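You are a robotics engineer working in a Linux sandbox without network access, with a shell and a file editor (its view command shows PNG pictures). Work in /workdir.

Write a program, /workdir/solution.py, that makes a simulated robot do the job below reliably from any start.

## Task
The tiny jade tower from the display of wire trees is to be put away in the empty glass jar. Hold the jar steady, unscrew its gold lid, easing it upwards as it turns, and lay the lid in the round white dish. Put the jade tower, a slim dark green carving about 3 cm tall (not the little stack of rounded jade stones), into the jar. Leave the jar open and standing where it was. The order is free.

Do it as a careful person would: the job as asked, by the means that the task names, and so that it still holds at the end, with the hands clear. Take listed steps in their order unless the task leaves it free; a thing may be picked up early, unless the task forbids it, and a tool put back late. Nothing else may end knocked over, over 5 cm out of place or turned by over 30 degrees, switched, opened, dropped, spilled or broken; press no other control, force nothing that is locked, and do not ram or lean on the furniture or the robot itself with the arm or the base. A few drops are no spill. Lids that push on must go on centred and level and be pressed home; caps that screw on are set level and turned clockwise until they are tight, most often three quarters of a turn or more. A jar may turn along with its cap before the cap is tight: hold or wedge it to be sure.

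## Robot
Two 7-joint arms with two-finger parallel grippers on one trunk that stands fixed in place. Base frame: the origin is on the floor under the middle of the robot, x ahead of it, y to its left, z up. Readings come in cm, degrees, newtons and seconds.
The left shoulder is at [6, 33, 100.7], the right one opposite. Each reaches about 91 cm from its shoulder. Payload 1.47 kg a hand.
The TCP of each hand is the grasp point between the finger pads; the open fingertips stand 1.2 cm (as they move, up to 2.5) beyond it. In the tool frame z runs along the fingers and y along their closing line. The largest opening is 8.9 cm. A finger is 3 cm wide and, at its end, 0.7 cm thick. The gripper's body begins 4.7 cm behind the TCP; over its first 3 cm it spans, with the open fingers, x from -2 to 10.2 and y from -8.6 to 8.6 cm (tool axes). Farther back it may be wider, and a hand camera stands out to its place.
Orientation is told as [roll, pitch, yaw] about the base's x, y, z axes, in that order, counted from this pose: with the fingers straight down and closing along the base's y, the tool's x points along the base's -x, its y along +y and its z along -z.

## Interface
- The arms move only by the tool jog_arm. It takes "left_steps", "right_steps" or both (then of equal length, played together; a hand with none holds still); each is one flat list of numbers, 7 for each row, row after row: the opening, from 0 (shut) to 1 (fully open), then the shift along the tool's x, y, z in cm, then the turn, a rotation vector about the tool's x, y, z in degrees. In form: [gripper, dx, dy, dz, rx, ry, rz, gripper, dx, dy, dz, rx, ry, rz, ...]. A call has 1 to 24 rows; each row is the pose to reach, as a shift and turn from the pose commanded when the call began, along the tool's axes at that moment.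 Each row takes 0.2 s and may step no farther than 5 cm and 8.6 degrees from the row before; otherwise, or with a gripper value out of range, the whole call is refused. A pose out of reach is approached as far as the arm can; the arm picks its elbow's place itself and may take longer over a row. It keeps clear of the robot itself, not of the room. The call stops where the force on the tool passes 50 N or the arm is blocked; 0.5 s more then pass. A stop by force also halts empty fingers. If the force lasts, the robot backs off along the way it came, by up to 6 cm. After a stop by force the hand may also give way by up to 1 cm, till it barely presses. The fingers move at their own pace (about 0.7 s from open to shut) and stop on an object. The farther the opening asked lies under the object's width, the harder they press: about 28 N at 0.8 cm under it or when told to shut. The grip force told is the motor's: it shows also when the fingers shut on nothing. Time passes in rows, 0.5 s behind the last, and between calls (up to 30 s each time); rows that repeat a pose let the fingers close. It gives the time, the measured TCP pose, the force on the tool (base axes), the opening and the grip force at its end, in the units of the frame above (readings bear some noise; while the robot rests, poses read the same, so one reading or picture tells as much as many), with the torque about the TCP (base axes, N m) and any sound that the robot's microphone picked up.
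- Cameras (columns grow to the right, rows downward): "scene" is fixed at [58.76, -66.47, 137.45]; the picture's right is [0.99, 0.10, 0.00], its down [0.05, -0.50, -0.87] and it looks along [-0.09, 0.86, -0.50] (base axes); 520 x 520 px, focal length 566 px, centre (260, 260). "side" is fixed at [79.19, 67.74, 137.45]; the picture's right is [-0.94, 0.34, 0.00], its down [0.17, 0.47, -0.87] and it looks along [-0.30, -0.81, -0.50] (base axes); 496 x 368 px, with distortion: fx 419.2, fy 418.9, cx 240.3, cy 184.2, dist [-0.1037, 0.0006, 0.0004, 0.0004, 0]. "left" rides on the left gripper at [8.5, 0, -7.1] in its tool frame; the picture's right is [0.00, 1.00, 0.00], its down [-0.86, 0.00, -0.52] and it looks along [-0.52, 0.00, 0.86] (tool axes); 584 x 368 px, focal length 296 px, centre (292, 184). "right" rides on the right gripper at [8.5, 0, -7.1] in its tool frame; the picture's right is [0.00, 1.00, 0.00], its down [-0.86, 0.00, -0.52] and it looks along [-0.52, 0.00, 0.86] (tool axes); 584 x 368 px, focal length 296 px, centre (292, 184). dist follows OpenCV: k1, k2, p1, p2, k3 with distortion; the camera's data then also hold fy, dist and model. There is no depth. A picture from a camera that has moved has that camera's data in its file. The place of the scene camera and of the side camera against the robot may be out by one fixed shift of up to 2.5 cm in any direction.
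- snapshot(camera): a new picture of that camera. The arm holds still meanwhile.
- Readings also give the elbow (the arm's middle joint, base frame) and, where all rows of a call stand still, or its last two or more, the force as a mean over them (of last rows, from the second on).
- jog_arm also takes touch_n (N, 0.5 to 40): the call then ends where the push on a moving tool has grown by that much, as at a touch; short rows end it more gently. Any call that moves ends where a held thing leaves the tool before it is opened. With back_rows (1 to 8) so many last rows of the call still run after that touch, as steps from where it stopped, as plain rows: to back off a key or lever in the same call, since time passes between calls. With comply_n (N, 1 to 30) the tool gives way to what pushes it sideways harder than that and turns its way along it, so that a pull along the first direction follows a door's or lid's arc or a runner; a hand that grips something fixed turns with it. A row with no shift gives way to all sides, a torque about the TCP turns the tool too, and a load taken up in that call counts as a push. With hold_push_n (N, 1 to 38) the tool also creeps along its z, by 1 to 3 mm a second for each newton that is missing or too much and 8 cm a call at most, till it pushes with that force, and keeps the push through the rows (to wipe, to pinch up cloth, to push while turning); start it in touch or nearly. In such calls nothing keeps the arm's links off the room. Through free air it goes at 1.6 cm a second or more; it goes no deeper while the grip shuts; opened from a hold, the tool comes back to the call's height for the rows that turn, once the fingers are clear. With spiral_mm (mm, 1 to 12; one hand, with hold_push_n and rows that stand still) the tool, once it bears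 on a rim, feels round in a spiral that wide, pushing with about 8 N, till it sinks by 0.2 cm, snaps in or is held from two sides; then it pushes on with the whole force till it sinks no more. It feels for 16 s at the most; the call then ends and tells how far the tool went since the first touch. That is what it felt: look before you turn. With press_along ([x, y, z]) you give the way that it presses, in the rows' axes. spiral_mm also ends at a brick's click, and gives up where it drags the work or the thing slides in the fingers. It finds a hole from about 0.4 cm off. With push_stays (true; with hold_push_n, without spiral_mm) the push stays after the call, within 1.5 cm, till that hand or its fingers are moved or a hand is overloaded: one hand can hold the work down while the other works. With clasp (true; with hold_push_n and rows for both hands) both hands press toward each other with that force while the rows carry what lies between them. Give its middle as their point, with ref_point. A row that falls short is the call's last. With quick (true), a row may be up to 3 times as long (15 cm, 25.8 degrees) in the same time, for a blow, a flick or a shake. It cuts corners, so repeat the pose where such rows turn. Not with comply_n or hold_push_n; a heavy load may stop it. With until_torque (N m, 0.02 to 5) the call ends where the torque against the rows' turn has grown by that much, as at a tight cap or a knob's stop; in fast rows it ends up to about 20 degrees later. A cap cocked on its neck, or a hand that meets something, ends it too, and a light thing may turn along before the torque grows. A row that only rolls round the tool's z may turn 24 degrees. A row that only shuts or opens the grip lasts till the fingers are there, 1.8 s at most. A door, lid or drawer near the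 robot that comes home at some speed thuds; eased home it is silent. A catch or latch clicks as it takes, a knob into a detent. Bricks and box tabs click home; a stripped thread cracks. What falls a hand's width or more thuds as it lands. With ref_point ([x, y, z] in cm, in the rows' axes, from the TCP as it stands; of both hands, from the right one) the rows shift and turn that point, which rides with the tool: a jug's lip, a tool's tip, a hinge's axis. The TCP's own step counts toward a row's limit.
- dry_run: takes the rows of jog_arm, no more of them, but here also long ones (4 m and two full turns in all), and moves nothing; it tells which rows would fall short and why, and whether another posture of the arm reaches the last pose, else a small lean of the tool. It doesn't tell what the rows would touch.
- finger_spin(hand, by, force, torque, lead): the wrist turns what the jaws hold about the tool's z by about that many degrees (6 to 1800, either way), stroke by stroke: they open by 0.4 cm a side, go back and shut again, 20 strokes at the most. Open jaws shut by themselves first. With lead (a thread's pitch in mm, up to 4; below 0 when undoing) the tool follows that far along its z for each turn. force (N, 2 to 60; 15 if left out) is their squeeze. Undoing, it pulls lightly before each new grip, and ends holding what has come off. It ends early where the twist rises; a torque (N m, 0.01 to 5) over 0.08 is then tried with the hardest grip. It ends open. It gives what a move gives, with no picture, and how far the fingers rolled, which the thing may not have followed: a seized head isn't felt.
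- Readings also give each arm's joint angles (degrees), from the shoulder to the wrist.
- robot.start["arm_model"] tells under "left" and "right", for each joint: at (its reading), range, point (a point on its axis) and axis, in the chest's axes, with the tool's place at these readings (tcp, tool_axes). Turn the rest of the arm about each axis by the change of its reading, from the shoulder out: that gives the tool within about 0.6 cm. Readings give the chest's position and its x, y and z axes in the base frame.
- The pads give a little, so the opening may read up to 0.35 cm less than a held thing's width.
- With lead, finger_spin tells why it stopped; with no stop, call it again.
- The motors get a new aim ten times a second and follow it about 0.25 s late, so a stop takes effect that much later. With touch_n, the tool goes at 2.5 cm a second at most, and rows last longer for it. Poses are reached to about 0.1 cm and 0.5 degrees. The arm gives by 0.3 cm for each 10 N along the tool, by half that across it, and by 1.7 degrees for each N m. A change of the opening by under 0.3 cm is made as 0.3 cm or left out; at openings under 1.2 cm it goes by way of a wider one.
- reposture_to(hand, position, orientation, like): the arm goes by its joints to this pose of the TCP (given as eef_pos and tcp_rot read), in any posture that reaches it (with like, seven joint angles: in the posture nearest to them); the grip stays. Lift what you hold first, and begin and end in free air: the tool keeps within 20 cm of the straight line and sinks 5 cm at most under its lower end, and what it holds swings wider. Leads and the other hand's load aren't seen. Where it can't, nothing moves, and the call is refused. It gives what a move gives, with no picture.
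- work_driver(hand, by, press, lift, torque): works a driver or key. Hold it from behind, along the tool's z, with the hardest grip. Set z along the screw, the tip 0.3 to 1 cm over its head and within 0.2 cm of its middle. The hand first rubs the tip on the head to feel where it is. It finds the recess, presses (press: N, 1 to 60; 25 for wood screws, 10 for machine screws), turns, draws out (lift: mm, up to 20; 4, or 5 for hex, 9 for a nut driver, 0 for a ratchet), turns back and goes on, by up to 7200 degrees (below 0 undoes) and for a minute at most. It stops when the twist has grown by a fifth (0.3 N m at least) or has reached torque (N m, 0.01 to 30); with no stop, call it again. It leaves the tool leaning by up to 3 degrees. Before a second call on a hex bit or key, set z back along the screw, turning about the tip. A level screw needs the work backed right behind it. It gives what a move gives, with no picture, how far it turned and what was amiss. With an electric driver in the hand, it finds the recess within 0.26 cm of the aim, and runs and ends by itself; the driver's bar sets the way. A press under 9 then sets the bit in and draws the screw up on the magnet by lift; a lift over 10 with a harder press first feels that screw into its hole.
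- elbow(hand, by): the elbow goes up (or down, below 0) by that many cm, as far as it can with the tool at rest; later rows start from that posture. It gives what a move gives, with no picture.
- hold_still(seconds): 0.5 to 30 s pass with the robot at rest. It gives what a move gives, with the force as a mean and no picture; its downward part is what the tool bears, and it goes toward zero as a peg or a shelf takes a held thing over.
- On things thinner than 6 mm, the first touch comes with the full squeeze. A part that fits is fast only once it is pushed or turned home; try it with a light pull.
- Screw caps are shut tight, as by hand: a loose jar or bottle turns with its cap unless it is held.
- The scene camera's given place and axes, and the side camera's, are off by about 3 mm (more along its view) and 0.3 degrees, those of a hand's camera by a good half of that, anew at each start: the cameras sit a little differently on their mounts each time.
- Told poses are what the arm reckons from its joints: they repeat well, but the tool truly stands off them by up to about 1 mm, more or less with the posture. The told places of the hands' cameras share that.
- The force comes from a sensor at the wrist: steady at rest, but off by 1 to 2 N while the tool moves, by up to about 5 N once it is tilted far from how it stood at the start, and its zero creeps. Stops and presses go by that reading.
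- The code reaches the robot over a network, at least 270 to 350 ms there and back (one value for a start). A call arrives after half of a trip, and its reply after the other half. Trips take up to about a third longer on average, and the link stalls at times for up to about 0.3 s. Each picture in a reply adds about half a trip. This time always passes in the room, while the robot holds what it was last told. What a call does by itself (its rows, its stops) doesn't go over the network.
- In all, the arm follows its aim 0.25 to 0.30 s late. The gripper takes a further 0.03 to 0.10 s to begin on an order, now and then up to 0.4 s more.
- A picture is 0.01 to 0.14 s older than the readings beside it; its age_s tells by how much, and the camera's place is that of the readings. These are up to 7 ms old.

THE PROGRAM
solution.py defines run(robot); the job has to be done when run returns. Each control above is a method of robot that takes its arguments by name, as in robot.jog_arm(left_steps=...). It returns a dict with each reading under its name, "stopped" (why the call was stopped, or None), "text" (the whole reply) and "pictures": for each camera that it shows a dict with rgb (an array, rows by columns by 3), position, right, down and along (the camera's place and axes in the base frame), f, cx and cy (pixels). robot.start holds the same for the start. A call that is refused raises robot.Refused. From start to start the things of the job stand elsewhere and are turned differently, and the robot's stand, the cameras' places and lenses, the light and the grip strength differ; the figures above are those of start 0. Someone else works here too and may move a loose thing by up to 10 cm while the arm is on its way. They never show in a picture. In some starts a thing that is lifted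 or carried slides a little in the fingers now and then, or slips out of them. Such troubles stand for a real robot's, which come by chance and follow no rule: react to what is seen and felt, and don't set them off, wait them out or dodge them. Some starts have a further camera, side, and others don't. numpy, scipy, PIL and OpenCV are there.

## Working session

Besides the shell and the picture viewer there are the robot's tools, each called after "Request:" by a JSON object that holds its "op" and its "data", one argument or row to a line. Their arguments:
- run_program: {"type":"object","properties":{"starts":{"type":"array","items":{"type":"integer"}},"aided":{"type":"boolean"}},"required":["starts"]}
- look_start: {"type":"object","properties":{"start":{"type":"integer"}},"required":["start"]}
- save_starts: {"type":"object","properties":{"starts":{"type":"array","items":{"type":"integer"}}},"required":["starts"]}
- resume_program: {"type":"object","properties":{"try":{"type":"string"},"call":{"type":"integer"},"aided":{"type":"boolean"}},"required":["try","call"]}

Start 0 reads:
time_s: 0.0
left_eef_pos: [36.36, 14.62, 109.01]
left_tcp_rot: [-0.1, -0.1, 0.0]
left_contact_force: [0.0, 0.0, 0.0]
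left_torque: [0.0, 0.0, 0.0]
left_finger_gap: 8.89
left_gripper_force: 0.1
left_joint angles: [42.1, -24.2, -8.5, 119.9, -3.5, 83.9, -145.3]
left_elbow: [1.12, 38.39, 129.6]
right_eef_pos: [33.66, -19.95, 117.69]
right_tcp_rot: [0.0, -0.1, 0.0]
right_contact_force: [0.0, 0.0, 0.0]
right_torque: [0.0, 0.0, 0.0]
right_finger_gap: 8.89
right_gripper_force: 0.0
right_joint angles: [67.3, -33.8, -25.5, 108.4, -14.2, 102.3, -137.5]
right_elbow: [3.3, -45.3, 127.68]
chest position: [-0.01, -0.01, 100.67]
chest axes: [[1.0, 0.0, 0.0], [0.0, 1.0, 0.0], [0.0, 0.0, 1.0]]
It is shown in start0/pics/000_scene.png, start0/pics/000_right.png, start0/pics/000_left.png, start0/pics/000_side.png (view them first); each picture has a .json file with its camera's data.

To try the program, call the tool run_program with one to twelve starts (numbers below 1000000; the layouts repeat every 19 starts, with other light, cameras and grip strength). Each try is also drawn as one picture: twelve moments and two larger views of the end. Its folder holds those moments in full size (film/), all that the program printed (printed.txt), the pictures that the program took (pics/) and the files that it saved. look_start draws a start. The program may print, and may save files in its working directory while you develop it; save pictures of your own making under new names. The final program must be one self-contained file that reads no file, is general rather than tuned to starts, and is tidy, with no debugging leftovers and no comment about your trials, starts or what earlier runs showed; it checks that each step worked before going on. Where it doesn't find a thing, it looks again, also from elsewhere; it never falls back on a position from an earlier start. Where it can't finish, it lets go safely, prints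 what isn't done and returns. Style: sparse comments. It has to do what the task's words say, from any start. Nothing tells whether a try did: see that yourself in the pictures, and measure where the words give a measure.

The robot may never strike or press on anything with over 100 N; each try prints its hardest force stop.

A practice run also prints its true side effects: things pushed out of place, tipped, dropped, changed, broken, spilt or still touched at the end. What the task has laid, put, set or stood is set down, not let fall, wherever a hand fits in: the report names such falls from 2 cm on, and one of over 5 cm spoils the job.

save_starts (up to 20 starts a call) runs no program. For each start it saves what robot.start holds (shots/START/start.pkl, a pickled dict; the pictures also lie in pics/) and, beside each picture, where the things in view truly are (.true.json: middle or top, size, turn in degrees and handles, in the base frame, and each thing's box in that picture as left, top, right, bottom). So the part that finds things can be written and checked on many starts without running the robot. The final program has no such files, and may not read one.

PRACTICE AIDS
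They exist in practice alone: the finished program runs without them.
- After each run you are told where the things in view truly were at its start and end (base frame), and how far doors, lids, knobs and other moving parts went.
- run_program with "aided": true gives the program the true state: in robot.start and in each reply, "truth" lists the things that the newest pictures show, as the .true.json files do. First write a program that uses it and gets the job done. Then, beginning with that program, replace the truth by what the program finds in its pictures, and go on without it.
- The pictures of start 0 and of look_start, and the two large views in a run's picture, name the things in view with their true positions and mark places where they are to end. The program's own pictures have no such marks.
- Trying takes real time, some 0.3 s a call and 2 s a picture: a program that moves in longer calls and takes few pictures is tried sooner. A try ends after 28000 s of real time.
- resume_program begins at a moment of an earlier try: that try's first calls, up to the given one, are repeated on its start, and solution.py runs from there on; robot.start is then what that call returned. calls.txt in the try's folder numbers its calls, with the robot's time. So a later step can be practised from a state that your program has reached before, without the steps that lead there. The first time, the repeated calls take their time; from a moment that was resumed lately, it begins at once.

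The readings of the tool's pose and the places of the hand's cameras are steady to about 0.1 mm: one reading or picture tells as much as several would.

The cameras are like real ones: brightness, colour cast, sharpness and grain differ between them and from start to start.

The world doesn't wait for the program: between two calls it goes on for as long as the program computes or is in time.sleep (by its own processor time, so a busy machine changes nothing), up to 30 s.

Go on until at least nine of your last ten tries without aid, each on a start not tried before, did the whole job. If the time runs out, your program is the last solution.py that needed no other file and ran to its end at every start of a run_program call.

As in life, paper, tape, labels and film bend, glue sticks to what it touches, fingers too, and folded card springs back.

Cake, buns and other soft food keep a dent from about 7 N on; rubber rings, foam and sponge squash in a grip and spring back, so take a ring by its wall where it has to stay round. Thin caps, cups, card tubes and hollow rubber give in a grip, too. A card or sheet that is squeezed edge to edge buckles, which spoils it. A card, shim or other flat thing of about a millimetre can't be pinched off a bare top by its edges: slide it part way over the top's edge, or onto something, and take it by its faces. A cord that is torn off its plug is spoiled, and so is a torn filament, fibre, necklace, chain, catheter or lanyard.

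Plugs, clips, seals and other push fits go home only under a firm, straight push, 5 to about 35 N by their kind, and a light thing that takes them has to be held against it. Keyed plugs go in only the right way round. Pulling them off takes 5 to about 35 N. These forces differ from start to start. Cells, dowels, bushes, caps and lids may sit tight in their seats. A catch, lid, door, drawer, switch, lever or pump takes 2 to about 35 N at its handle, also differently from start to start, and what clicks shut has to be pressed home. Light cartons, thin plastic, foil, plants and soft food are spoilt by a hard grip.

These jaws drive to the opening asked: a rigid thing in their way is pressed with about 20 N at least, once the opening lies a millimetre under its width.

```bash
cd /workdir; ls -laR . | head -50; cat start0/pics/*.json; nproc; free -g; python3 -c "import sys, numpy, scipy, cv2; print(sys.version, numpy.__version__, scipy.__version__, cv2.__version__)"; pip list 2>/dev/null
```

```text
.:
total 16
drwxr-xr-x  4 agent agent 4096 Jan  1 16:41 .
drwxr-xr-x 22 root  root  4096 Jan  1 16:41 ..
drwxr-xr-x  2 agent agent 4096 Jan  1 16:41 pics
drwxr-xr-x  3 agent agent 4096 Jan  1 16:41 start0

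./pics:
total 8
drwxr-xr-x 2 agent agent 4096 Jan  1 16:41 .
drwxr-xr-x 4 agent agent 4096 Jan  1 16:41 ..

./start0:
total 12
drwxr-xr-x 3 agent agent 4096 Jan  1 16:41 .
drwxr-xr-x 4 agent agent 4096 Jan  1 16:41 ..
drwxr-xr-x 2 agent agent 4096 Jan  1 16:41 pics

./start0/pics:
total 1488
drwxr-xr-x 2 agent agent   4096 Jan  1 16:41 .
drwxr-xr-x 3 agent agent   4096 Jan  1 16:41 ..
-rw-r--r-- 1 agent agent    191 Jan  1  1970 000_left.json
-rw-r--r-- 1 agent agent 363034 Jan  1  1970 000_left.png
-rw-r--r-- 1 agent agent    194 Jan  1  1970 000_right.json
-rw-r--r-- 1 agent agent 329308 Jan  1  1970 000_right.png
-rw-r--r-- 1 agent agent    193 Jan  1  1970 000_scene.json
-rw-r--r-- 1 agent agent 494094 Jan  1  1970 000_scene.png
-rw-r--r-- 1 agent agent    274 Jan  1  1970 000_side.json
-rw-r--r-- 1 agent agent 305625 Jan  1  1970 000_side.png
{"position": [27.88, 14.55, 116.12], "right": [0.0, 1.0, -0.0007], "down": [0.8552, 0.0004, 0.5185], "along": [0.5185, -0.0007, -0.8552], "f": 296.4, "cx": 292.0, "cy": 184.0, "age_s": 0.017}{"position": [25.16, -19.95, 124.93], "right": [-0.0011, 1.0, 0.0011], "down": [0.8555, 0.0004, 0.5177], "along": [0.5177, 0.0015, -0.8555], "f": 296.4, "cx": 292.0, "cy": 184.0, "age_s": 0.032}{"position": [58.76, -66.47, 137.45], "right": [0.9945, 0.1048, 0.0], "down": [0.0522, -0.496, -0.8668], "along": [-0.0908, 0.862, -0.4987], "f": 565.5, "cx": 260.0, "cy": 260.0, "age_s": 0.02}{"position": [79.19, 67.74, 137.45], "right": [-0.9392, 0.3433, 0.0], "down": [0.1709, 0.4676, -0.8673], "along": [-0.2977, -0.8146, -0.4978], "f": 419.2, "cx": 240.3, "cy": 184.2, "fy": 418.9, "dist": [-0.1037, 0.0006, 0.0004, 0.0004, 0], "model": "radial", "age_s": 0.046}2
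               total        used        free      shared  buff/cache   available
Mem:               3           0           3           0           0           3
Swap:              0           0           0
3.13.15 (main, Aug  5 2026, 12:25:43) [GCC 15.3.0] 2.3.5 1.16.1 4.12.0
```

View /workdir/start0/pics/000_scene.png

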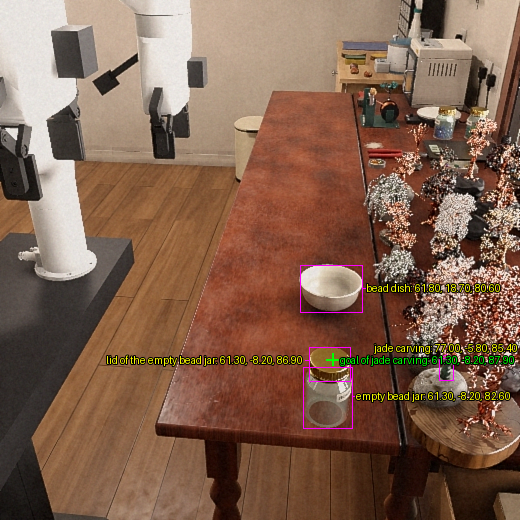

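View /workdir/start0/pics/000_right.png

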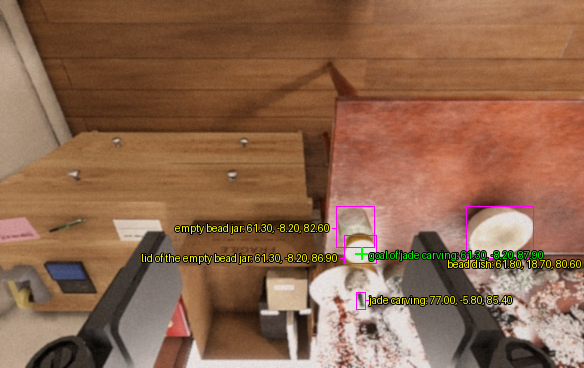

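View /workdir/start0/pics/000_left.png

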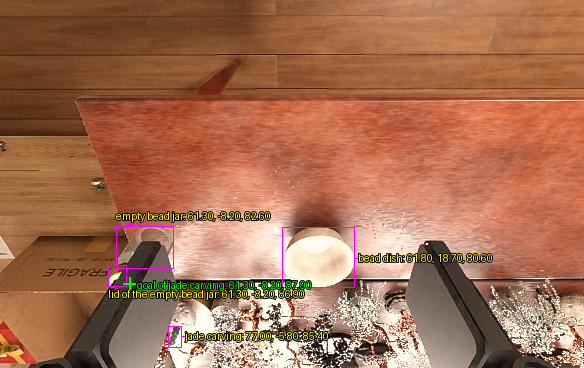

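View /workdir/start0/pics/000_side.png

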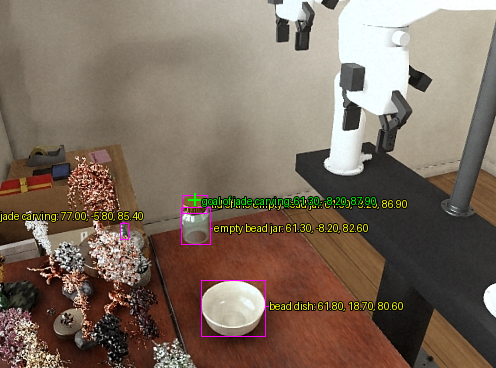

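Request:
{"op": "save_starts", "data": {
  "starts": [0,1,2,3,4,5,6,7,8,9,10,11,12,13,14,15,16,17,18]
}}

```text
shots/0: start.pkl, pics/000_scene.true.json, pics/000_right.true.json, pics/000_left.true.json, pics/000_side.true.json
shots/1: start.pkl, pics/000_scene.true.json, pics/000_right.true.json, pics/000_left.true.json, pics/000_side.true.json
shots/2: start.pkl, pics/000_scene.true.json, pics/000_right.true.json, pics/000_left.true.json, pics/000_side.true.json
shots/3: start.pkl, pics/000_scene.true.json, pics/000_right.true.json, pics/000_left.true.json, pics/000_side.true.json
shots/4: start.pkl, pics/000_scene.true.json, pics/000_right.true.json, pics/000_left.true.json, pics/000_side.true.json
shots/5: start.pkl, pics/000_scene.true.json, pics/000_right.true.json, pics/000_left.true.json, pics/000_side.true.json
shots/6: start.pkl, pics/000_scene.true.json, pics/000_right.true.json, pics/000_left.true.json, pics/000_side.true.json
shots/7: start.pkl, pics/000_scene.true.json, pics/000_right.true.json, pics/000_left.true.json, pics/000_side.true.json
shots/8: start.pkl, pics/000_scene.true.json, pics/000_right.true.json, pics/000_left.true.json, pics/000_side.true.json
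shots/9: start.pkl, pics/000_scene.true.json, pics/000_right.true.json, pics/000_left.true.json, pics/000_side.true.json
shots/10: start.pkl, pics/000_scene.true.json, pics/000_right.true.json, pics/000_left.true.json, pics/000_side.true.json
shots/11: start.pkl, pics/000_scene.true.json, pics/000_right.true.json, pics/000_left.true.json, pics/000_side.true.json
shots/12: start.pkl, pics/000_scene.true.json, pics/000_right.true.json, pics/000_left.true.json, pics/000_side.true.json
shots/13: start.pkl, pics/000_scene.true.json, pics/000_right.true.json, pics/000_left.true.json, pics/000_side.true.json
shots/14: start.pkl, pics/000_scene.true.json, pics/000_right.true.json, pics/000_left.true.json, pics/000_side.true.json
shots/15: start.pkl, pics/000_scene.true.json, pics/000_right.true.json, pics/000_left.true.json, pics/000_side.true.json
shots/16: start.pkl, pics/000_scene.true.json, pics/000_right.true.json, pics/000_left.true.json, pics/000_side.true.json
shots/17: start.pkl, pics/000_scene.true.json, pics/000_right.true.json, pics/000_left.true.json, pics/000_side.true.json
shots/18: start.pkl, pics/000_scene.true.json, pics/000_right.true.json, pics/000_left.true.json, pics/000_side.true.json
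```

```bash
cd /workdir; ls -R shots/0; cat shots/0/pics/000_scene.true.json; echo; python3 -c "
import pickle, numpy as np
s=pickle.load(open('shots/0/start.pkl','rb'))
for k,v in s.items():
    if k=='pictures':
        for c,p in v.items():
            print(c,{a:(b.shape if hasattr(b,'shape') else b) for a,b in p.items()})
    else: print(k,repr(v))
"
```

```text
shots/0:
pics
start.pkl

shots/0/pics:
000_left.json
000_left.png
000_left.true.json
000_right.json
000_right.png
000_right.true.json
000_scene.json
000_scene.png
000_scene.true.json
000_side.json
000_side.png
000_side.true.json
{"time_s": 0.0, "things": [{"name": "empty bead jar", "centre": [61.3, -8.2, 82.6], "size": [6.2, 6.2, 9.3], "yaw": 67.0, "tilt": 0, "foot_top_z": [78.0, 87.3], "box": [303, 367, 352, 428]}, {"name": "bead dish", "centre": [61.8, 18.7, 80.6], "size": [11.0, 10.7, 5.1], "yaw": -165.0, "tilt": 0, "foot_top_z": [78.0, 83.1], "box": [300, 265, 362, 312]}, {"name": "jade carving", "centre": [77.0, -5.8, 85.4], "size": [1.4, 1.4, 3.2], "yaw": -90.0, "tilt": 0, "foot_top_z": [83.8, 87.0], "box": [439, 358, 453, 380]}, {"name": "lid of the empty bead jar", "centre": [61.3, -8.2, 86.9], "size": [5.3, 5.2, 1.5], "yaw": 67.0, "tilt": 0, "foot_top_z": [86.1, 87.6], "box": [309, 347, 350, 381]}]}
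stopped None
text 'time_s: 0.0\nleft_eef_pos: [36.36, 14.62, 109.01]\nleft_tcp_rot: [-0.1, -0.1, 0.0]\nleft_contact_force: [0.0, 0.0, 0.0]\nleft_torque: [0.0, 0.0, 0.0]\nleft_finger_gap: 8.89\nleft_gripper_force: 0.1\nleft_joint angles: [42.1, -24.2, -8.5, 119.9, -3.5, 83.9, -145.3]\nleft_elbow: [1.12, 38.39, 129.6]\nright_eef_pos: [33.66, -19.95, 117.69]\nright_tcp_rot: [0.0, -0.1, 0.0]\nright_contact_force: [0.0, 0.0, 0.0]\nright_torque: [0.0, 0.0, 0.0]\nright_finger_gap: 8.89\nright_gripper_force: 0.0\nright_joint angles: [67.3, -33.8, -25.5, 108.4, -14.2, 102.3, -137.5]\nright_elbow: [3.3, -45.3, 127.68]\nchest position: [-0.01, -0.01, 100.67]\nchest axes: [[1.0, 0.0, 0.0], [0.0, 1.0, 0.0], [0.0, 0.0, 1.0]]'
time_s 0.0
left_eef_pos [36.36, 14.62, 109.01]
left_tcp_rot [-0.1, -0.1, 0.0]
left_contact_force [0.0, 0.0, 0.0]
left_torque [0.0, 0.0, 0.0]
left_finger_gap 8.89
left_gripper_force 0.1
left_joint angles [42.1, -24.2, -8.5, 119.9, -3.5, 83.9, -145.3]
left_elbow [1.12, 38.39, 129.6]
right_eef_pos [33.66, -19.95, 117.69]
right_tcp_rot [0.0, -0.1, 0.0]
right_contact_force [0.0, 0.0, 0.0]
right_torque [0.0, 0.0, 0.0]
right_finger_gap 8.89
right_gripper_force 0.0
right_joint angles [67.3, -33.8, -25.5, 108.4, -14.2, 102.3, -137.5]
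right_elbow [3.3, -45.3, 127.68]
chest position [-0.01, -0.01, 100.67]
chest axes [[1.0, 0.0, 0.0], [0.0, 1.0, 0.0], [0.0, 0.0, 1.0]]
scene {'position': (3,), 'right': (3,), 'down': (3,), 'along': (3,), 'f': 565.5, 'cx': 260.0, 'cy': 260.0, 'age_s': 0.02, 'rgb': (520, 520, 3)}
right {'position': (3,), 'right': (3,), 'down': (3,), 'along': (3,), 'f': 296.4, 'cx': 292.0, 'cy': 184.0, 'age_s': 0.032, 'rgb': (368, 584, 3)}
left {'position': (3,), 'right': (3,), 'down': (3,), 'along': (3,), 'f': 296.4, 'cx': 292.0, 'cy': 184.0, 'age_s': 0.017, 'rgb': (368, 584, 3)}
side {'position': (3,), 'right': (3,), 'down': (3,), 'along': (3,), 'f': 419.2, 'cx': 240.3, 'cy': 184.2, 'fy': 418.9, 'dist': (5,), 'model': 'radial', 'age_s': 0.046, 'rgb': (368, 496, 3)}
arm_model {'left': {'at': [42.13, -24.16, -8.52, 119.91, -3.52, 83.9, -145.31], 'range': [[-175.0, 175.0], [-116.0, 118.0], [-175.0, 175.0], [-3.0, 181.0], [-175.0, 175.0], [-95.0, 178.0], [-175.0, 175.0]], 'point': [[6.0, 33.0, 0.0], [6.0, 33.0, 0.0], [-2.9, 41.05, 26.73], [1.14, 38.44, 28.86], [30.07, 18.98, 32.99], [30.07, 18.98, 32.99], [36.34, 14.64, 23.3]], 'axis': [[0.0, 0.0, -1.0], [0.6708, 0.7416, 0.0], [0.3036, -0.2746, -0.9124], [0.5631, 0.8241, -0.0607], [-0.8176, 0.5663, 0.1041], [0.5694, 0.822, 0.0004], [-0.002, 0.0009, 1.0]], 'slides': [False, False, False, False, False, False, False], 'tcp': [36.37, 14.63, 8.32], 'tool_axes': [[-1.0, 0.0004, -0.002], [0.0004, 1.0, -0.0009], [0.002, -0.0009, -1.0]]}, 'right': {'at': [67.31, -33.76, -25.5, 108.38, -14.19, 102.27, -137.46], 'range': [[-175.0, 175.0], [-116.0, 118.0], [-175.0, 175.0], [-3.0, 181.0], [-175.0, 175.0], [-95.0, 178.0], [-175.0, 175.0]], 'point': [[6.0, -33.0, 0.0], [6.0, -33.0, 0.0], [-0.28, -48.02, 24.36], [3.32, -45.26, 26.99], [28.06, -25.1, 41.66], [28.06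, -25.1, 41.66], [33.67, -19.95, 31.97]], 'axis': [[0.0, 0.0, 1.0], [-0.9226, 0.3858, 0.0], [-0.2144, -0.5127, 0.8313], [-0.6946, 0.6784, 0.2393], [0.7192, 0.661, 0.2138], [-0.6767, 0.7363, -0.0002], [0.0012, 0.0008, -1.0]], 'slides': [False, False, False, False, False, False, False], 'tcp': [33.68, -19.94, 16.99], 'tool_axes': [[-1.0, -0.0008, -0.0012], [-0.0008, 1.0, 0.0008], [0.0012, 0.0008, -1.0]]}}
```

```bash
cd /workdir; cat > tabul.py <<'E'
import pickle, json, glob, numpy as np, sys, os
for i in sorted(int(x) for x in os.listdir('shots')):
    s=pickle.load(open(f'shots/{i}/start.pkl','rb'))
    th={}
    for f in glob.glob(f'shots/{i}/pics/*.true.json'):
        for t in json.load(open(f))['things']: th[t['name']]=t
    print(i, 'L',s['left_eef_pos'],s['left_tcp_rot'],'R',s['right_eef_pos'],s['right_tcp_rot'],'chest',s['chest position'], list(s['pictures']), s['pictures']['scene']['position'], s['pictures']['scene']['rgb'].shape, s['pictures']['left']['f'])
    for n,t in sorted(th.items()): print('    ',n,t['centre'],t['size'],t['yaw'],t['tilt'],t['foot_top_z'])
E
python3 tabul.py
python3 -c "
from PIL import Image
for cam in ['scene']:
  for k in range(0,19,6):
    ims=[Image.open(f'shots/{i}/pics/000_{cam}.png') for i in range(k,min(k+6,19))]
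    W=Image.new('RGB',(560*3,540*2))
    for j,im in enumerate(ims): W.paste(im,((j%3)*560,(j//3)*540))
    W.save(f'/tmp/m_{cam}_{k}.png')
"
```

```text
0 L [36.36, 14.62, 109.01] [-0.1, -0.1, 0.0] R [33.66, -19.95, 117.69] [0.0, -0.1, 0.0] chest [-0.01, -0.01, 100.67] ['scene', 'right', 'left', 'side'] [ 58.76 -66.47 137.45] (520, 520, 3) 296.4
     bead dish [61.8, 18.7, 80.6] [11.0, 10.7, 5.1] -165.0 0 [78.0, 83.1]
     empty bead jar [61.3, -8.2, 82.6] [6.2, 6.2, 9.3] 67.0 0 [78.0, 87.3]
     jade carving [77.0, -5.8, 85.4] [1.4, 1.4, 3.2] -90.0 0 [83.8, 87.0]
     lid of the empty bead jar [61.3, -8.2, 86.9] [5.3, 5.2, 1.5] 67.0 0 [86.1, 87.6]
1 L [43.9, 47.02, 113.12] [0.0, 0.0, 0.0] R [31.97, -2.13, 117.35] [0.0, 0.0, -0.1] chest [-0.01, -0.01, 100.7] ['scene', 'right', 'left', 'side'] [ 68.12  67.17 164.67] (520, 520, 3) 296.4
     bead dish [56.5, 45.0, 80.6] [11.0, 10.7, 5.1] -114.0 0 [78.0, 83.1]
     empty bead jar [46.9, 26.9, 82.6] [6.2, 6.2, 9.3] -99.0 0 [78.0, 87.3]
     jade carving [77.0, -5.8, 85.4] [1.4, 1.4, 3.2] -90.0 0 [83.8, 87.0]
     lid of the empty bead jar [46.9, 26.9, 86.9] [5.3, 5.2, 1.5] -99.0 0 [86.1, 87.6]
     trailing bead plant [75.3, 55.3, 83.7] [14.2, 10.6, 11.5] -90.0 0 [78.0, 89.5]
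2 L [42.2, 26.46, 109.86] [0.0, 0.0, 0.0] R [37.52, -11.3, 117.53] [0.0, 0.0, -0.1] chest [0.01, 0.0, 100.71] ['scene', 'right', 'left', 'side'] [ 62.79  78.39 152.83] (520, 520, 3) 296.4
     bead dish [56.1, 41.0, 80.6] [11.0, 10.7, 5.1] -129.0 0 [78.0, 83.1]
     empty bead jar [52.4, 19.7, 82.6] [6.2, 6.2, 9.3] 151.0 0 [78.0, 87.3]
     jade carving [77.0, -10.8, 85.4] [1.4, 1.4, 3.2] -90.0 0 [83.8, 87.0]
     lid of the empty bead jar [52.4, 19.7, 86.9] [5.3, 5.2, 1.5] 151.0 0 [86.1, 87.6]
     small bead plant [74.2, 21.5, 81.5] [10.1, 7.7, 7.0] -90.0 0 [78.0, 85.0]
3 L [36.08, 15.23, 112.29] [0.0, 0.0, 0.0] R [36.66, -13.77, 109.0] [0.1, -0.1, 0.0] chest [0.0, 0.02, 100.69] ['scene', 'right', 'left', 'side'] [ 79.74  70.74 136.83] (520, 520, 3) 296.4
     bead dish [67.4, 24.3, 80.6] [11.0, 10.7, 5.1] -95.0 0 [78.0, 83.1]
     empty bead jar [53.1, 0.9, 82.6] [6.2, 6.2, 9.3] -83.0 0 [78.0, 87.3]
     jade carving [82.0, -5.8, 85.4] [1.4, 1.4, 3.2] -90.0 0 [83.8, 87.0]
     lid of the empty bead jar [53.1, 0.9, 86.9] [5.3, 5.2, 1.5] -83.0 0 [86.1, 87.6]
4 L [39.81, 28.64, 113.44] [0.0, 0.1, 0.0] R [36.43, -14.3, 111.29] [0.0, 0.0, 0.0] chest [-0.0, -0.01, 100.71] ['scene', 'right', 'left', 'side'] [ 68.5   62.44 160.22] (520, 520, 3) 296.4
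     bead dish [45.6, 32.4, 80.6] [11.0, 10.7, 5.1] 132.0 0 [78.0, 83.1]
     empty bead jar [56.3, 12.3, 82.6] [6.2, 6.2, 9.3] 141.0 0 [78.0, 87.3]
     jade carving [77.0, -5.8, 85.4] [1.4, 1.4, 3.2] -90.0 0 [83.8, 87.0]
     lid of the empty bead jar [56.3, 12.3, 86.9] [5.3, 5.2, 1.5] 141.0 0 [86.1, 87.6]
5 L [35.23, 36.93, 115.42] [-0.1, 0.0, -0.2] R [31.92, 2.7, 117.08] [0.0, 0.0, 0.0] chest [0.02, 0.01, 100.71] ['scene', 'right', 'left', 'side'] [ 48.87  84.81 153.85] (520, 520, 3) 296.4
     bead dish [48.1, 46.9, 80.6] [11.0, 10.7, 5.1] 163.0 0 [78.0, 83.1]
     empty bead jar [40.4, 27.3, 82.6] [6.2, 6.2, 9.3] -1.0 0 [78.0, 87.3]
     jade carving [77.0, -0.8, 85.4] [1.4, 1.4, 3.2] -90.0 0 [83.8, 87.0]
     lid of the empty bead jar [40.4, 27.3, 86.9] [5.3, 5.2, 1.5] -1.0 0 [86.1, 87.6]
6 L [34.75, 18.07, 110.13] [0.0, 0.0, 0.0] R [35.58, -16.22, 117.81] [0.2, 0.2, -0.2] chest [-0.01, -0.01, 100.69] ['scene', 'right', 'left', 'side'] [ 75.75 -43.96 156.32] (520, 520, 3) 296.4
     bead dish [48.1, 25.6, 80.6] [11.0, 10.7, 5.1] 40.0 0 [78.0, 83.1]
     empty bead jar [65.6, 2.4, 82.6] [6.2, 6.2, 9.3] -34.0 0 [78.0, 87.3]
     jade carving [77.0, -5.8, 85.4] [1.4, 1.4, 3.2] -90.0 0 [83.8, 87.0]
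     lid of the empty bead jar [65.6, 2.4, 86.9] [5.3, 5.2, 1.5] -34.0 0 [86.1, 87.6]
7 L [33.58, 20.18, 113.13] [0.2, -0.1, 0.2] R [38.63, -6.51, 108.72] [0.0, 0.0, 0.0] chest [0.01, 0.0, 100.72] ['scene', 'right', 'left', 'side'] [ 70.35  87.18 189.63] (520, 520, 3) 296.4
     bead dish [55.6, 33.2, 80.6] [11.0, 10.7, 5.1] -49.0 0 [78.0, 83.1]
     empty bead jar [41.3, 14.8, 82.6] [6.2, 6.2, 9.3] 112.0 0 [78.0, 87.3]
     jade carving [77.0, -5.8, 85.4] [1.4, 1.4, 3.2] -90.0 0 [83.8, 87.0]
     lid of the empty bead jar [41.3, 14.8, 86.9] [5.3, 5.2, 1.5] 112.0 0 [86.1, 87.6]
8 L [34.08, 19.28, 118.7] [0.0, 0.0, 0.0] R [36.48, -14.25, 117.76] [0.0, 0.0, -0.1] chest [-0.0, 0.01, 100.69] ['scene', 'right', 'left', 'side'] [ 70.67 -30.93 167.52] (520, 520, 3) 296.4
     bead dish [62.7, 42.7, 80.6] [11.0, 10.7, 5.1] -111.0 0 [78.0, 83.1]
     empty bead jar [55.0, 11.2, 82.6] [6.2, 6.2, 9.3] 28.0 0 [78.0, 87.3]
     jade carving [82.0, -5.8, 85.4] [1.4, 1.4, 3.2] -90.0 0 [83.8, 87.0]
     lid of the empty bead jar [55.0, 11.2, 86.9] [5.3, 5.2, 1.5] 28.0 0 [86.1, 87.6]
9 L [38.04, 26.37, 115.75] [-0.1, 0.0, 0.0] R [38.62, -6.45, 117.78] [0.1, 0.0, 0.0] chest [0.01, -0.01, 100.69] ['scene', 'right', 'left', 'side'] [ 70.74 -32.97 157.16] (520, 520, 3) 296.4
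     bead dish [49.3, 45.8, 80.6] [11.0, 10.7, 5.1] -17.0 0 [78.0, 83.1]
     empty bead jar [58.3, 25.1, 82.6] [6.2, 6.2, 9.3] -102.0 0 [78.0, 87.3]
     jade carving [77.0, -0.8, 85.4] [1.4, 1.4, 3.2] -90.0 0 [83.8, 87.0]
     lid of the empty bead jar [58.3, 25.1, 86.9] [5.3, 5.2, 1.5] -102.0 0 [86.1, 87.6]
10 L [37.39, 27.27, 111.66] [0.0, 0.0, 0.0] R [31.85, -3.1, 117.42] [0.1, -0.1, 0.0] chest [-0.01, 0.01, 100.69] ['scene', 'right', 'left', 'side'] [ 51.09 -51.41 152.75] (520, 520, 3) 296.4
     bead dish [47.2, 43.9, 80.6] [11.0, 10.7, 5.1] -147.0 0 [78.0, 83.1]
     empty bead jar [41.3, 21.5, 82.6] [6.2, 6.2, 9.3] -100.0 0 [78.0, 87.3]
     jade carving [77.0, -10.8, 85.4] [1.4, 1.4, 3.2] -90.0 0 [83.8, 87.0]
     lid of the empty bead jar [41.3, 21.5, 86.9] [5.3, 5.2, 1.5] -100.0 0 [86.1, 87.6]
11 L [36.1, 15.02, 116.31] [-0.1, -0.1, -0.3] R [35.16, -17.15, 114.49] [0.0, 0.0, 0.0] chest [-0.01, 0.0, 100.69] ['scene', 'right', 'left', 'side'] [ 96.19  76.11 145.63] (520, 520, 3) 296.4
     bead dish [47.9, 46.9, 80.6] [11.0, 10.7, 5.1] 143.0 0 [78.0, 83.1]
     empty bead jar [53.2, -2.6, 82.6] [6.2, 6.2, 9.3] 18.0 0 [78.0, 87.3]
     jade carving [77.0, -5.8, 85.4] [1.4, 1.4, 3.2] -90.0 0 [83.8, 87.0]
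     lid of the empty bead jar [53.2, -2.6, 86.9] [5.3, 5.2, 1.5] 18.0 0 [86.1, 87.6]
12 L [36.98, 13.07, 113.35] [0.0, 0.0, -0.1] R [35.02, -17.48, 114.52] [0.0, 0.0, 0.0] chest [0.0, -0.02, 100.69] ['scene', 'right', 'left', 'side'] [ 62.88 -40.61 157.89] (520, 520, 3) 296.4
     bead dish [45.1, 48.0, 80.6] [11.0, 10.7, 5.1] 21.0 0 [78.0, 83.1]
     empty bead jar [43.0, 2.5, 82.6] [6.2, 6.2, 9.3] 168.0 0 [78.0, 87.3]
     jade carving [77.0, -5.8, 85.4] [1.4, 1.4, 3.2] -90.0 0 [83.8, 87.0]
     lid of the empty bead jar [43.0, 2.5, 86.9] [5.3, 5.2, 1.5] 168.0 0 [86.1, 87.6]
13 L [33.65, 20.01, 118.49] [0.0, 0.0, 0.0] R [38.4, -7.6, 109.72] [0.0, 0.0, 0.0] chest [0.0, 0.02, 100.71] ['scene', 'right', 'left', 'side'] [ 62.08 -49.67 139.77] (520, 520, 3) 296.4
     bead dish [50.8, 27.8, 80.6] [11.0, 10.7, 5.1] 1.0 0 [78.0, 83.1]
     empty bead jar [63.6, 15.6, 82.6] [6.2, 6.2, 9.3] -138.0 0 [78.0, 87.3]
     jade carving [82.0, -0.8, 85.4] [1.4, 1.4, 3.2] -90.0 0 [83.8, 87.0]
     lid of the empty bead jar [63.6, 15.6, 86.9] [5.3, 5.2, 1.5] -138.0 0 [86.1, 87.6]
14 L [37.92, 9.89, 109.94] [-0.1, 0.0, 0.0] R [34.99, -17.54, 111.69] [0.0, 0.0, 0.0] chest [-0.0, 0.02, 100.71] ['scene', 'right', 'left', 'side'] [104.01  61.78 158.94] (520, 520, 3) 296.4
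     bead dish [46.4, 53.8, 80.6] [11.0, 10.7, 5.1] 92.0 0 [78.0, 83.1]
     empty bead jar [55.6, -3.5, 82.6] [6.2, 6.2, 9.3] -109.0 0 [78.0, 87.3]
     jade carving [77.0, -0.8, 85.4] [1.4, 1.4, 3.2] -90.0 0 [83.8, 87.0]
     lid of the empty bead jar [55.6, -3.5, 86.9] [5.3, 5.2, 1.5] -109.0 0 [86.1, 87.6]
15 L [33.6, 20.07, 111.83] [0.0, 0.0, -0.1] R [38.52, -7.04, 118.54] [0.1, 0.0, -0.1] chest [-0.0, 0.02, 100.69] ['scene', 'right', 'left', 'side'] [ 28.49  65.91 153.64] (520, 520, 3) 296.4
     bead dish [59.0, 30.8, 80.6] [11.0, 10.7, 5.1] -165.0 0 [78.0, 83.1]
     empty bead jar [50.9, 11.4, 82.6] [6.2, 6.2, 9.3] -161.0 0 [78.0, 87.3]
     jade carving [77.0, -5.8, 85.4] [1.4, 1.4, 3.2] -90.0 0 [83.8, 87.0]
     lid of the empty bead jar [50.9, 11.4, 86.9] [5.3, 5.2, 1.5] -161.0 0 [86.1, 87.6]
16 L [35.26, 17.08, 118.89] [0.0, 0.0, 0.0] R [38.55, -6.99, 116.08] [0.0, 0.0, 0.0] chest [0.01, -0.0, 100.7] ['scene', 'right', 'left', 'side'] [ 22.26  54.01 154.61] (520, 520, 3) 296.4
     bead dish [61.2, 26.2, 80.6] [11.0, 10.7, 5.1] -50.0 0 [78.0, 83.1]
     empty bead jar [54.5, 12.5, 82.6] [6.2, 6.2, 9.3] -169.0 0 [78.0, 87.3]
     jade carving [82.0, -0.8, 85.4] [1.4, 1.4, 3.2] -90.0 0 [83.8, 87.0]
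     lid of the empty bead jar [54.5, 12.5, 86.9] [5.3, 5.2, 1.5] -169.0 0 [86.1, 87.6]
17 L [38.62, 25.37, 108.71] [0.1, 0.0, -0.2] R [38.48, -7.56, 111.13] [0.0, -0.1, -0.1] chest [0.0, -0.01, 100.7] ['scene', 'right', 'left', 'side'] [ 75.88 127.54 157.65] (520, 520, 3) 296.4
     bead dish [53.1, 51.8, 80.6] [11.0, 10.7, 5.1] -140.0 0 [78.0, 83.1]
     empty bead jar [43.5, 8.3, 82.6] [6.2, 6.2, 9.3] 18.0 0 [78.0, 87.3]
     jade carving [77.0, -0.8, 85.4] [1.4, 1.4, 3.2] -90.0 0 [83.8, 87.0]
     lid of the empty bead jar [43.5, 8.3, 86.9] [5.3, 5.2, 1.5] 18.0 0 [86.1, 87.6]
18 L [39.0, 3.62, 109.06] [0.0, 0.0, 0.0] R [30.75, -24.28, 119.36] [0.0, 0.0, 0.0] chest [0.0, 0.0, 100.71] ['scene', 'right', 'left', 'side'] [ 81.58  54.78 159.3 ] (520, 520, 3) 296.4
     bead dish [45.4, 27.8, 80.6] [11.0, 10.7, 5.1] 141.0 0 [78.0, 83.1]
     empty bead jar [47.6, -13.1, 82.6] [6.2, 6.2, 9.3] -150.0 0 [78.0, 87.3]
     jade carving [77.0, -10.8, 85.4] [1.4, 1.4, 3.2] -90.0 0 [83.8, 87.0]
     lid of the empty bead jar [47.6, -13.1, 86.9] [5.3, 5.2, 1.5] -150.0 0 [86.1, 87.6]
```

View /tmp/m_scene_0.png

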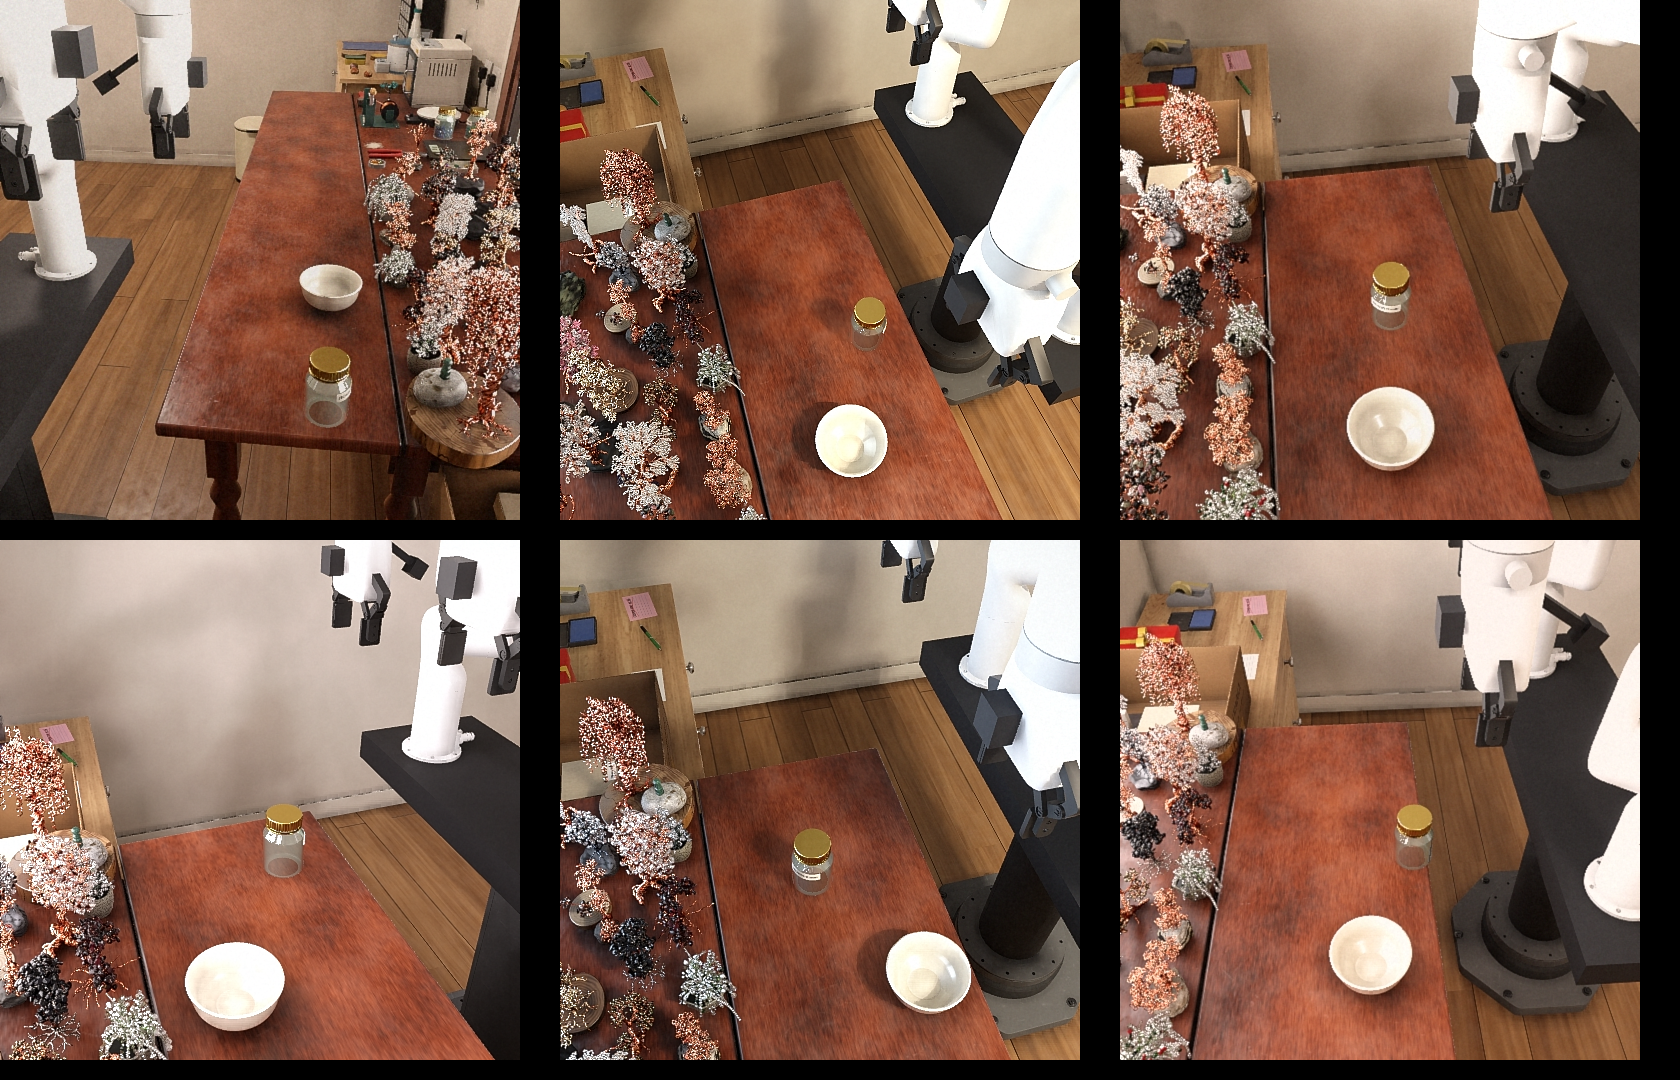

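View /tmp/m_scene_6.png

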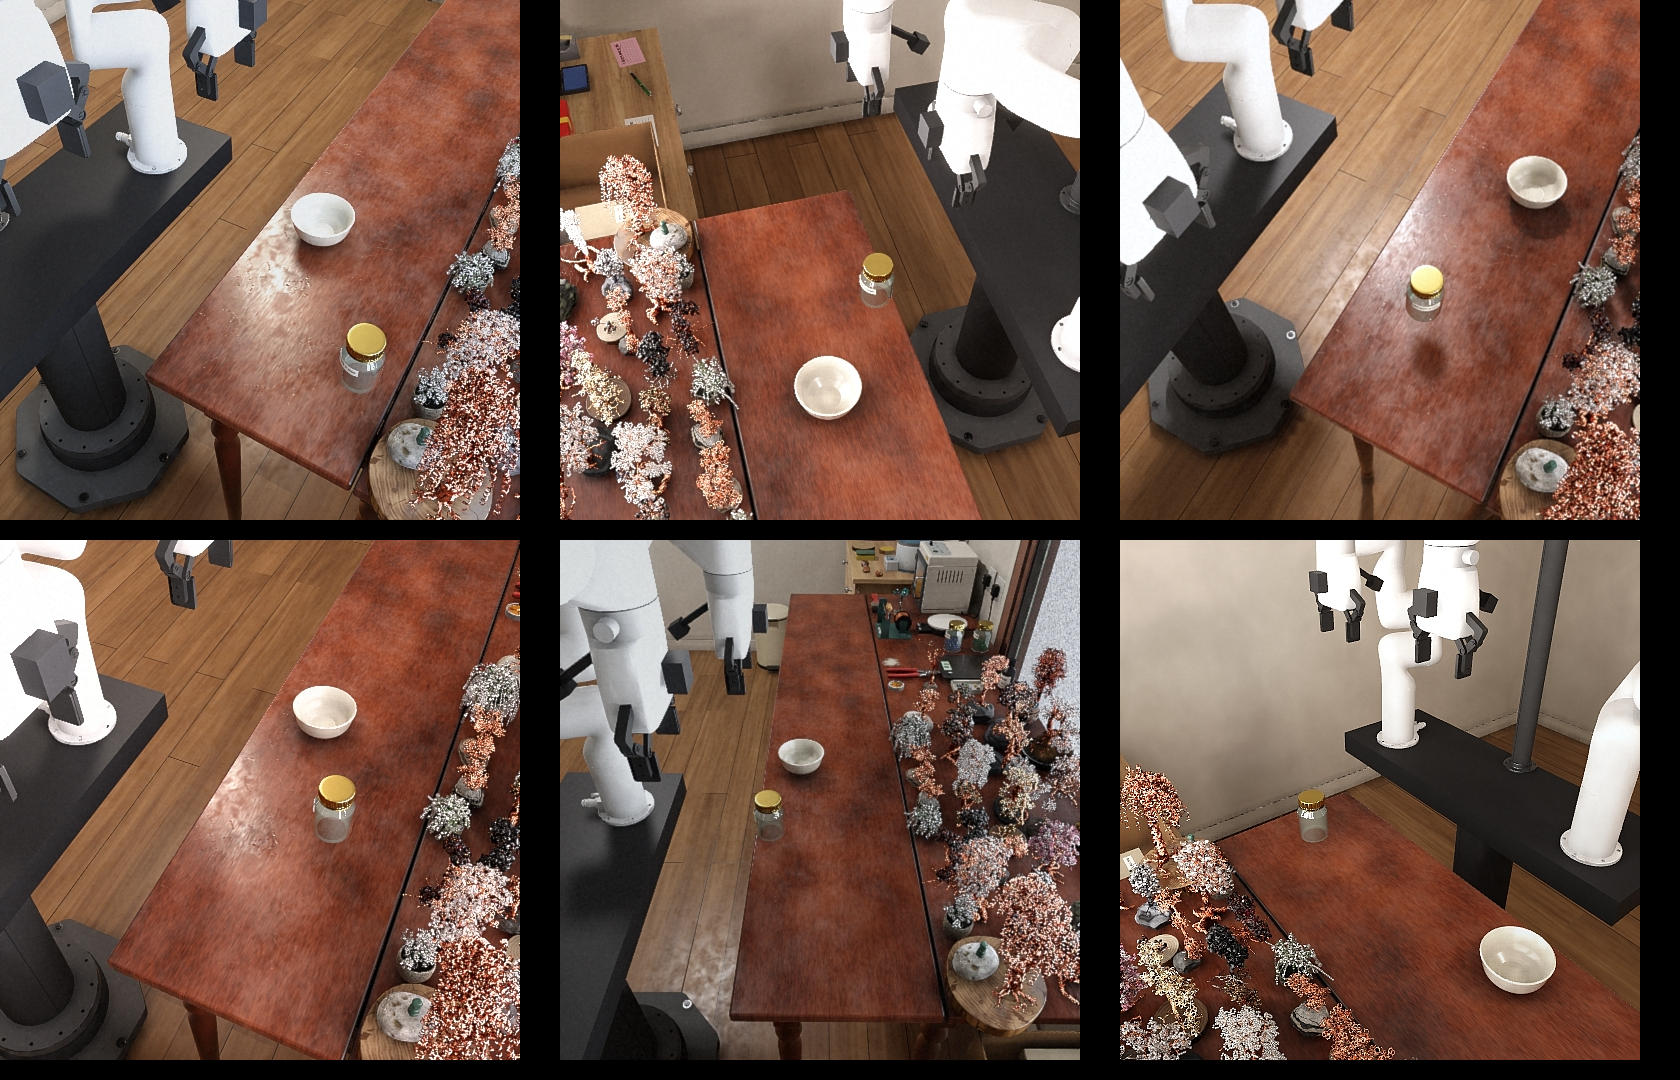

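View /tmp/m_scene_12.png

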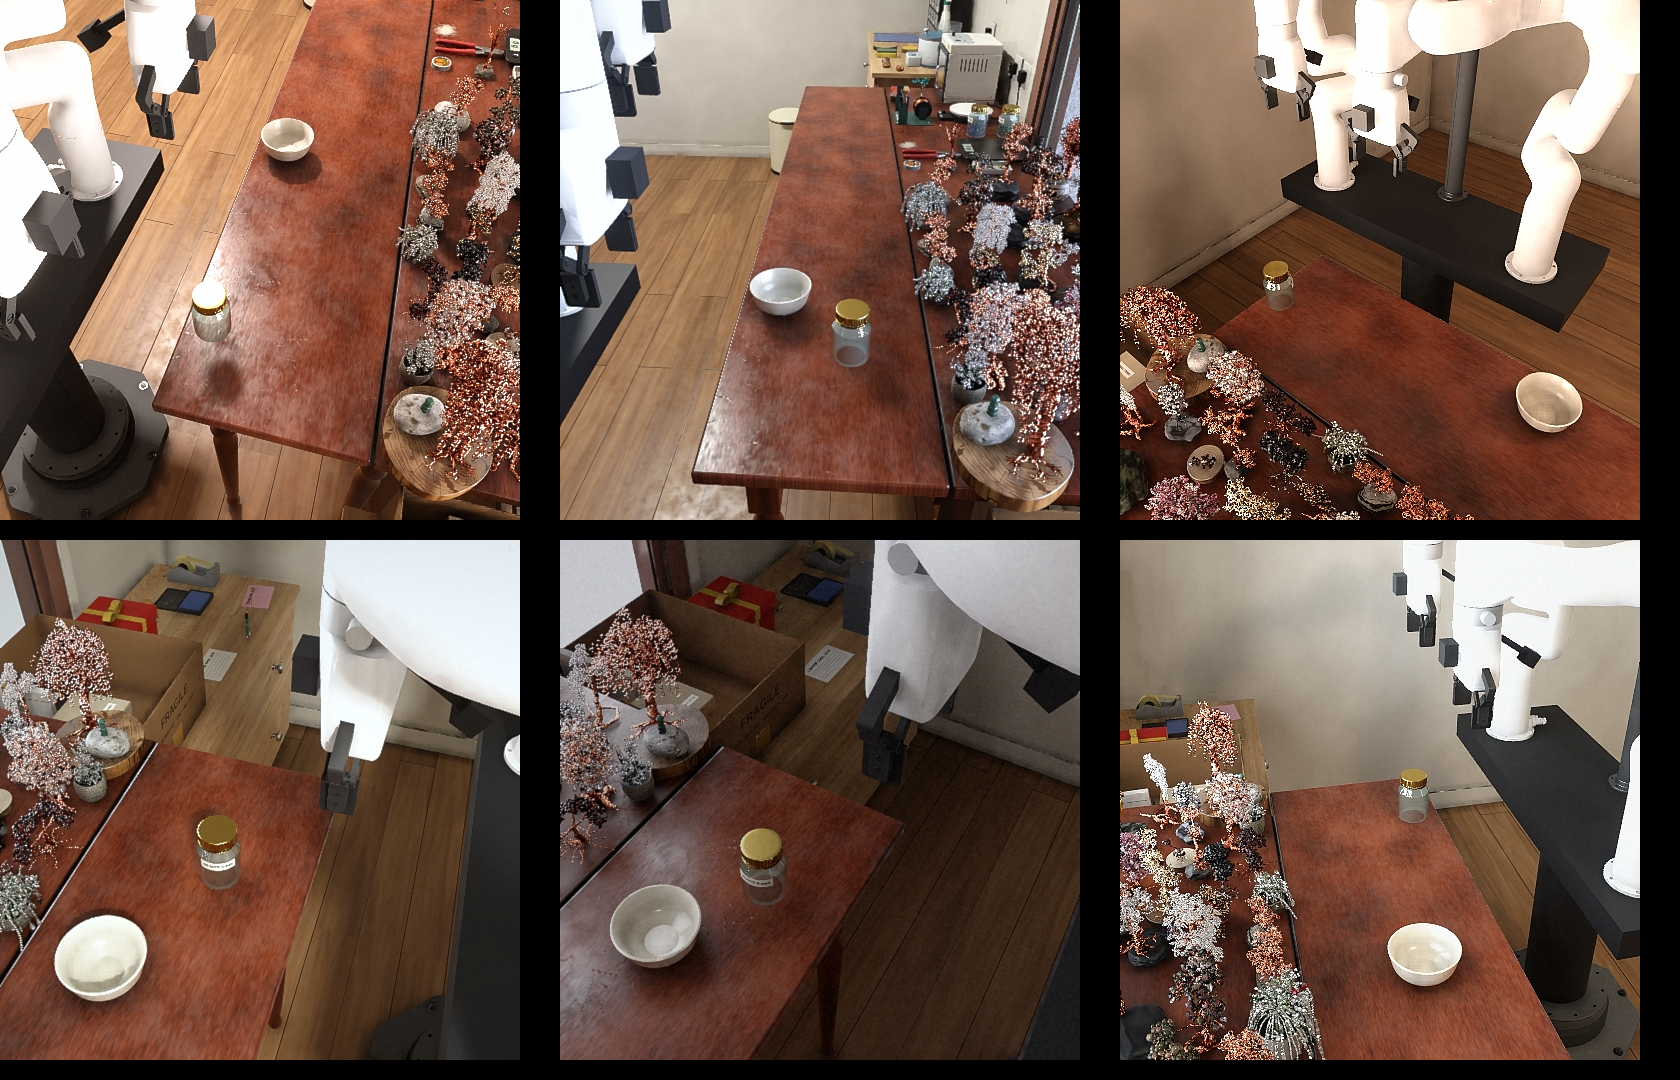

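```bash
cd /workdir; python3 -c "
from PIL import Image
import json
cr=[]
for i in range(19):
  for cam in ['scene','side']:
    for t in json.load(open(f'shots/{i}/pics/000_{cam}.true.json'))['things']:
        if t['name']=='jade carving':
            b=t['box'];cx=(b[0]+b[2])//2;cy=(b[1]+b[3])//2
            cr.append(Image.open(f'shots/{i}/pics/000_{cam}.png').crop((cx-50,cy-55,cx+50,cy+45)).resize((300,300),Image.LANCZOS))
print(len(cr))
W=Image.new('RGB',(1800,1500))
for j,im in enumerate(cr[:30]): W.paste(im,((j%6)*300,(j//6)*300))
W.save('/tmp/a.png')
ims=[Image.open(f'shots/{i}/pics/000_{c}.png') for i in (1,3,8,12,14,16) for c in ('left','right')]
W=Image.new('RGB',(584*3,368*4))
for j,im in enumerate(ims): W.paste(im,((j%3)*584,(j//3)*368))
W.save('/tmp/b.png')
"
```

```text
38
```

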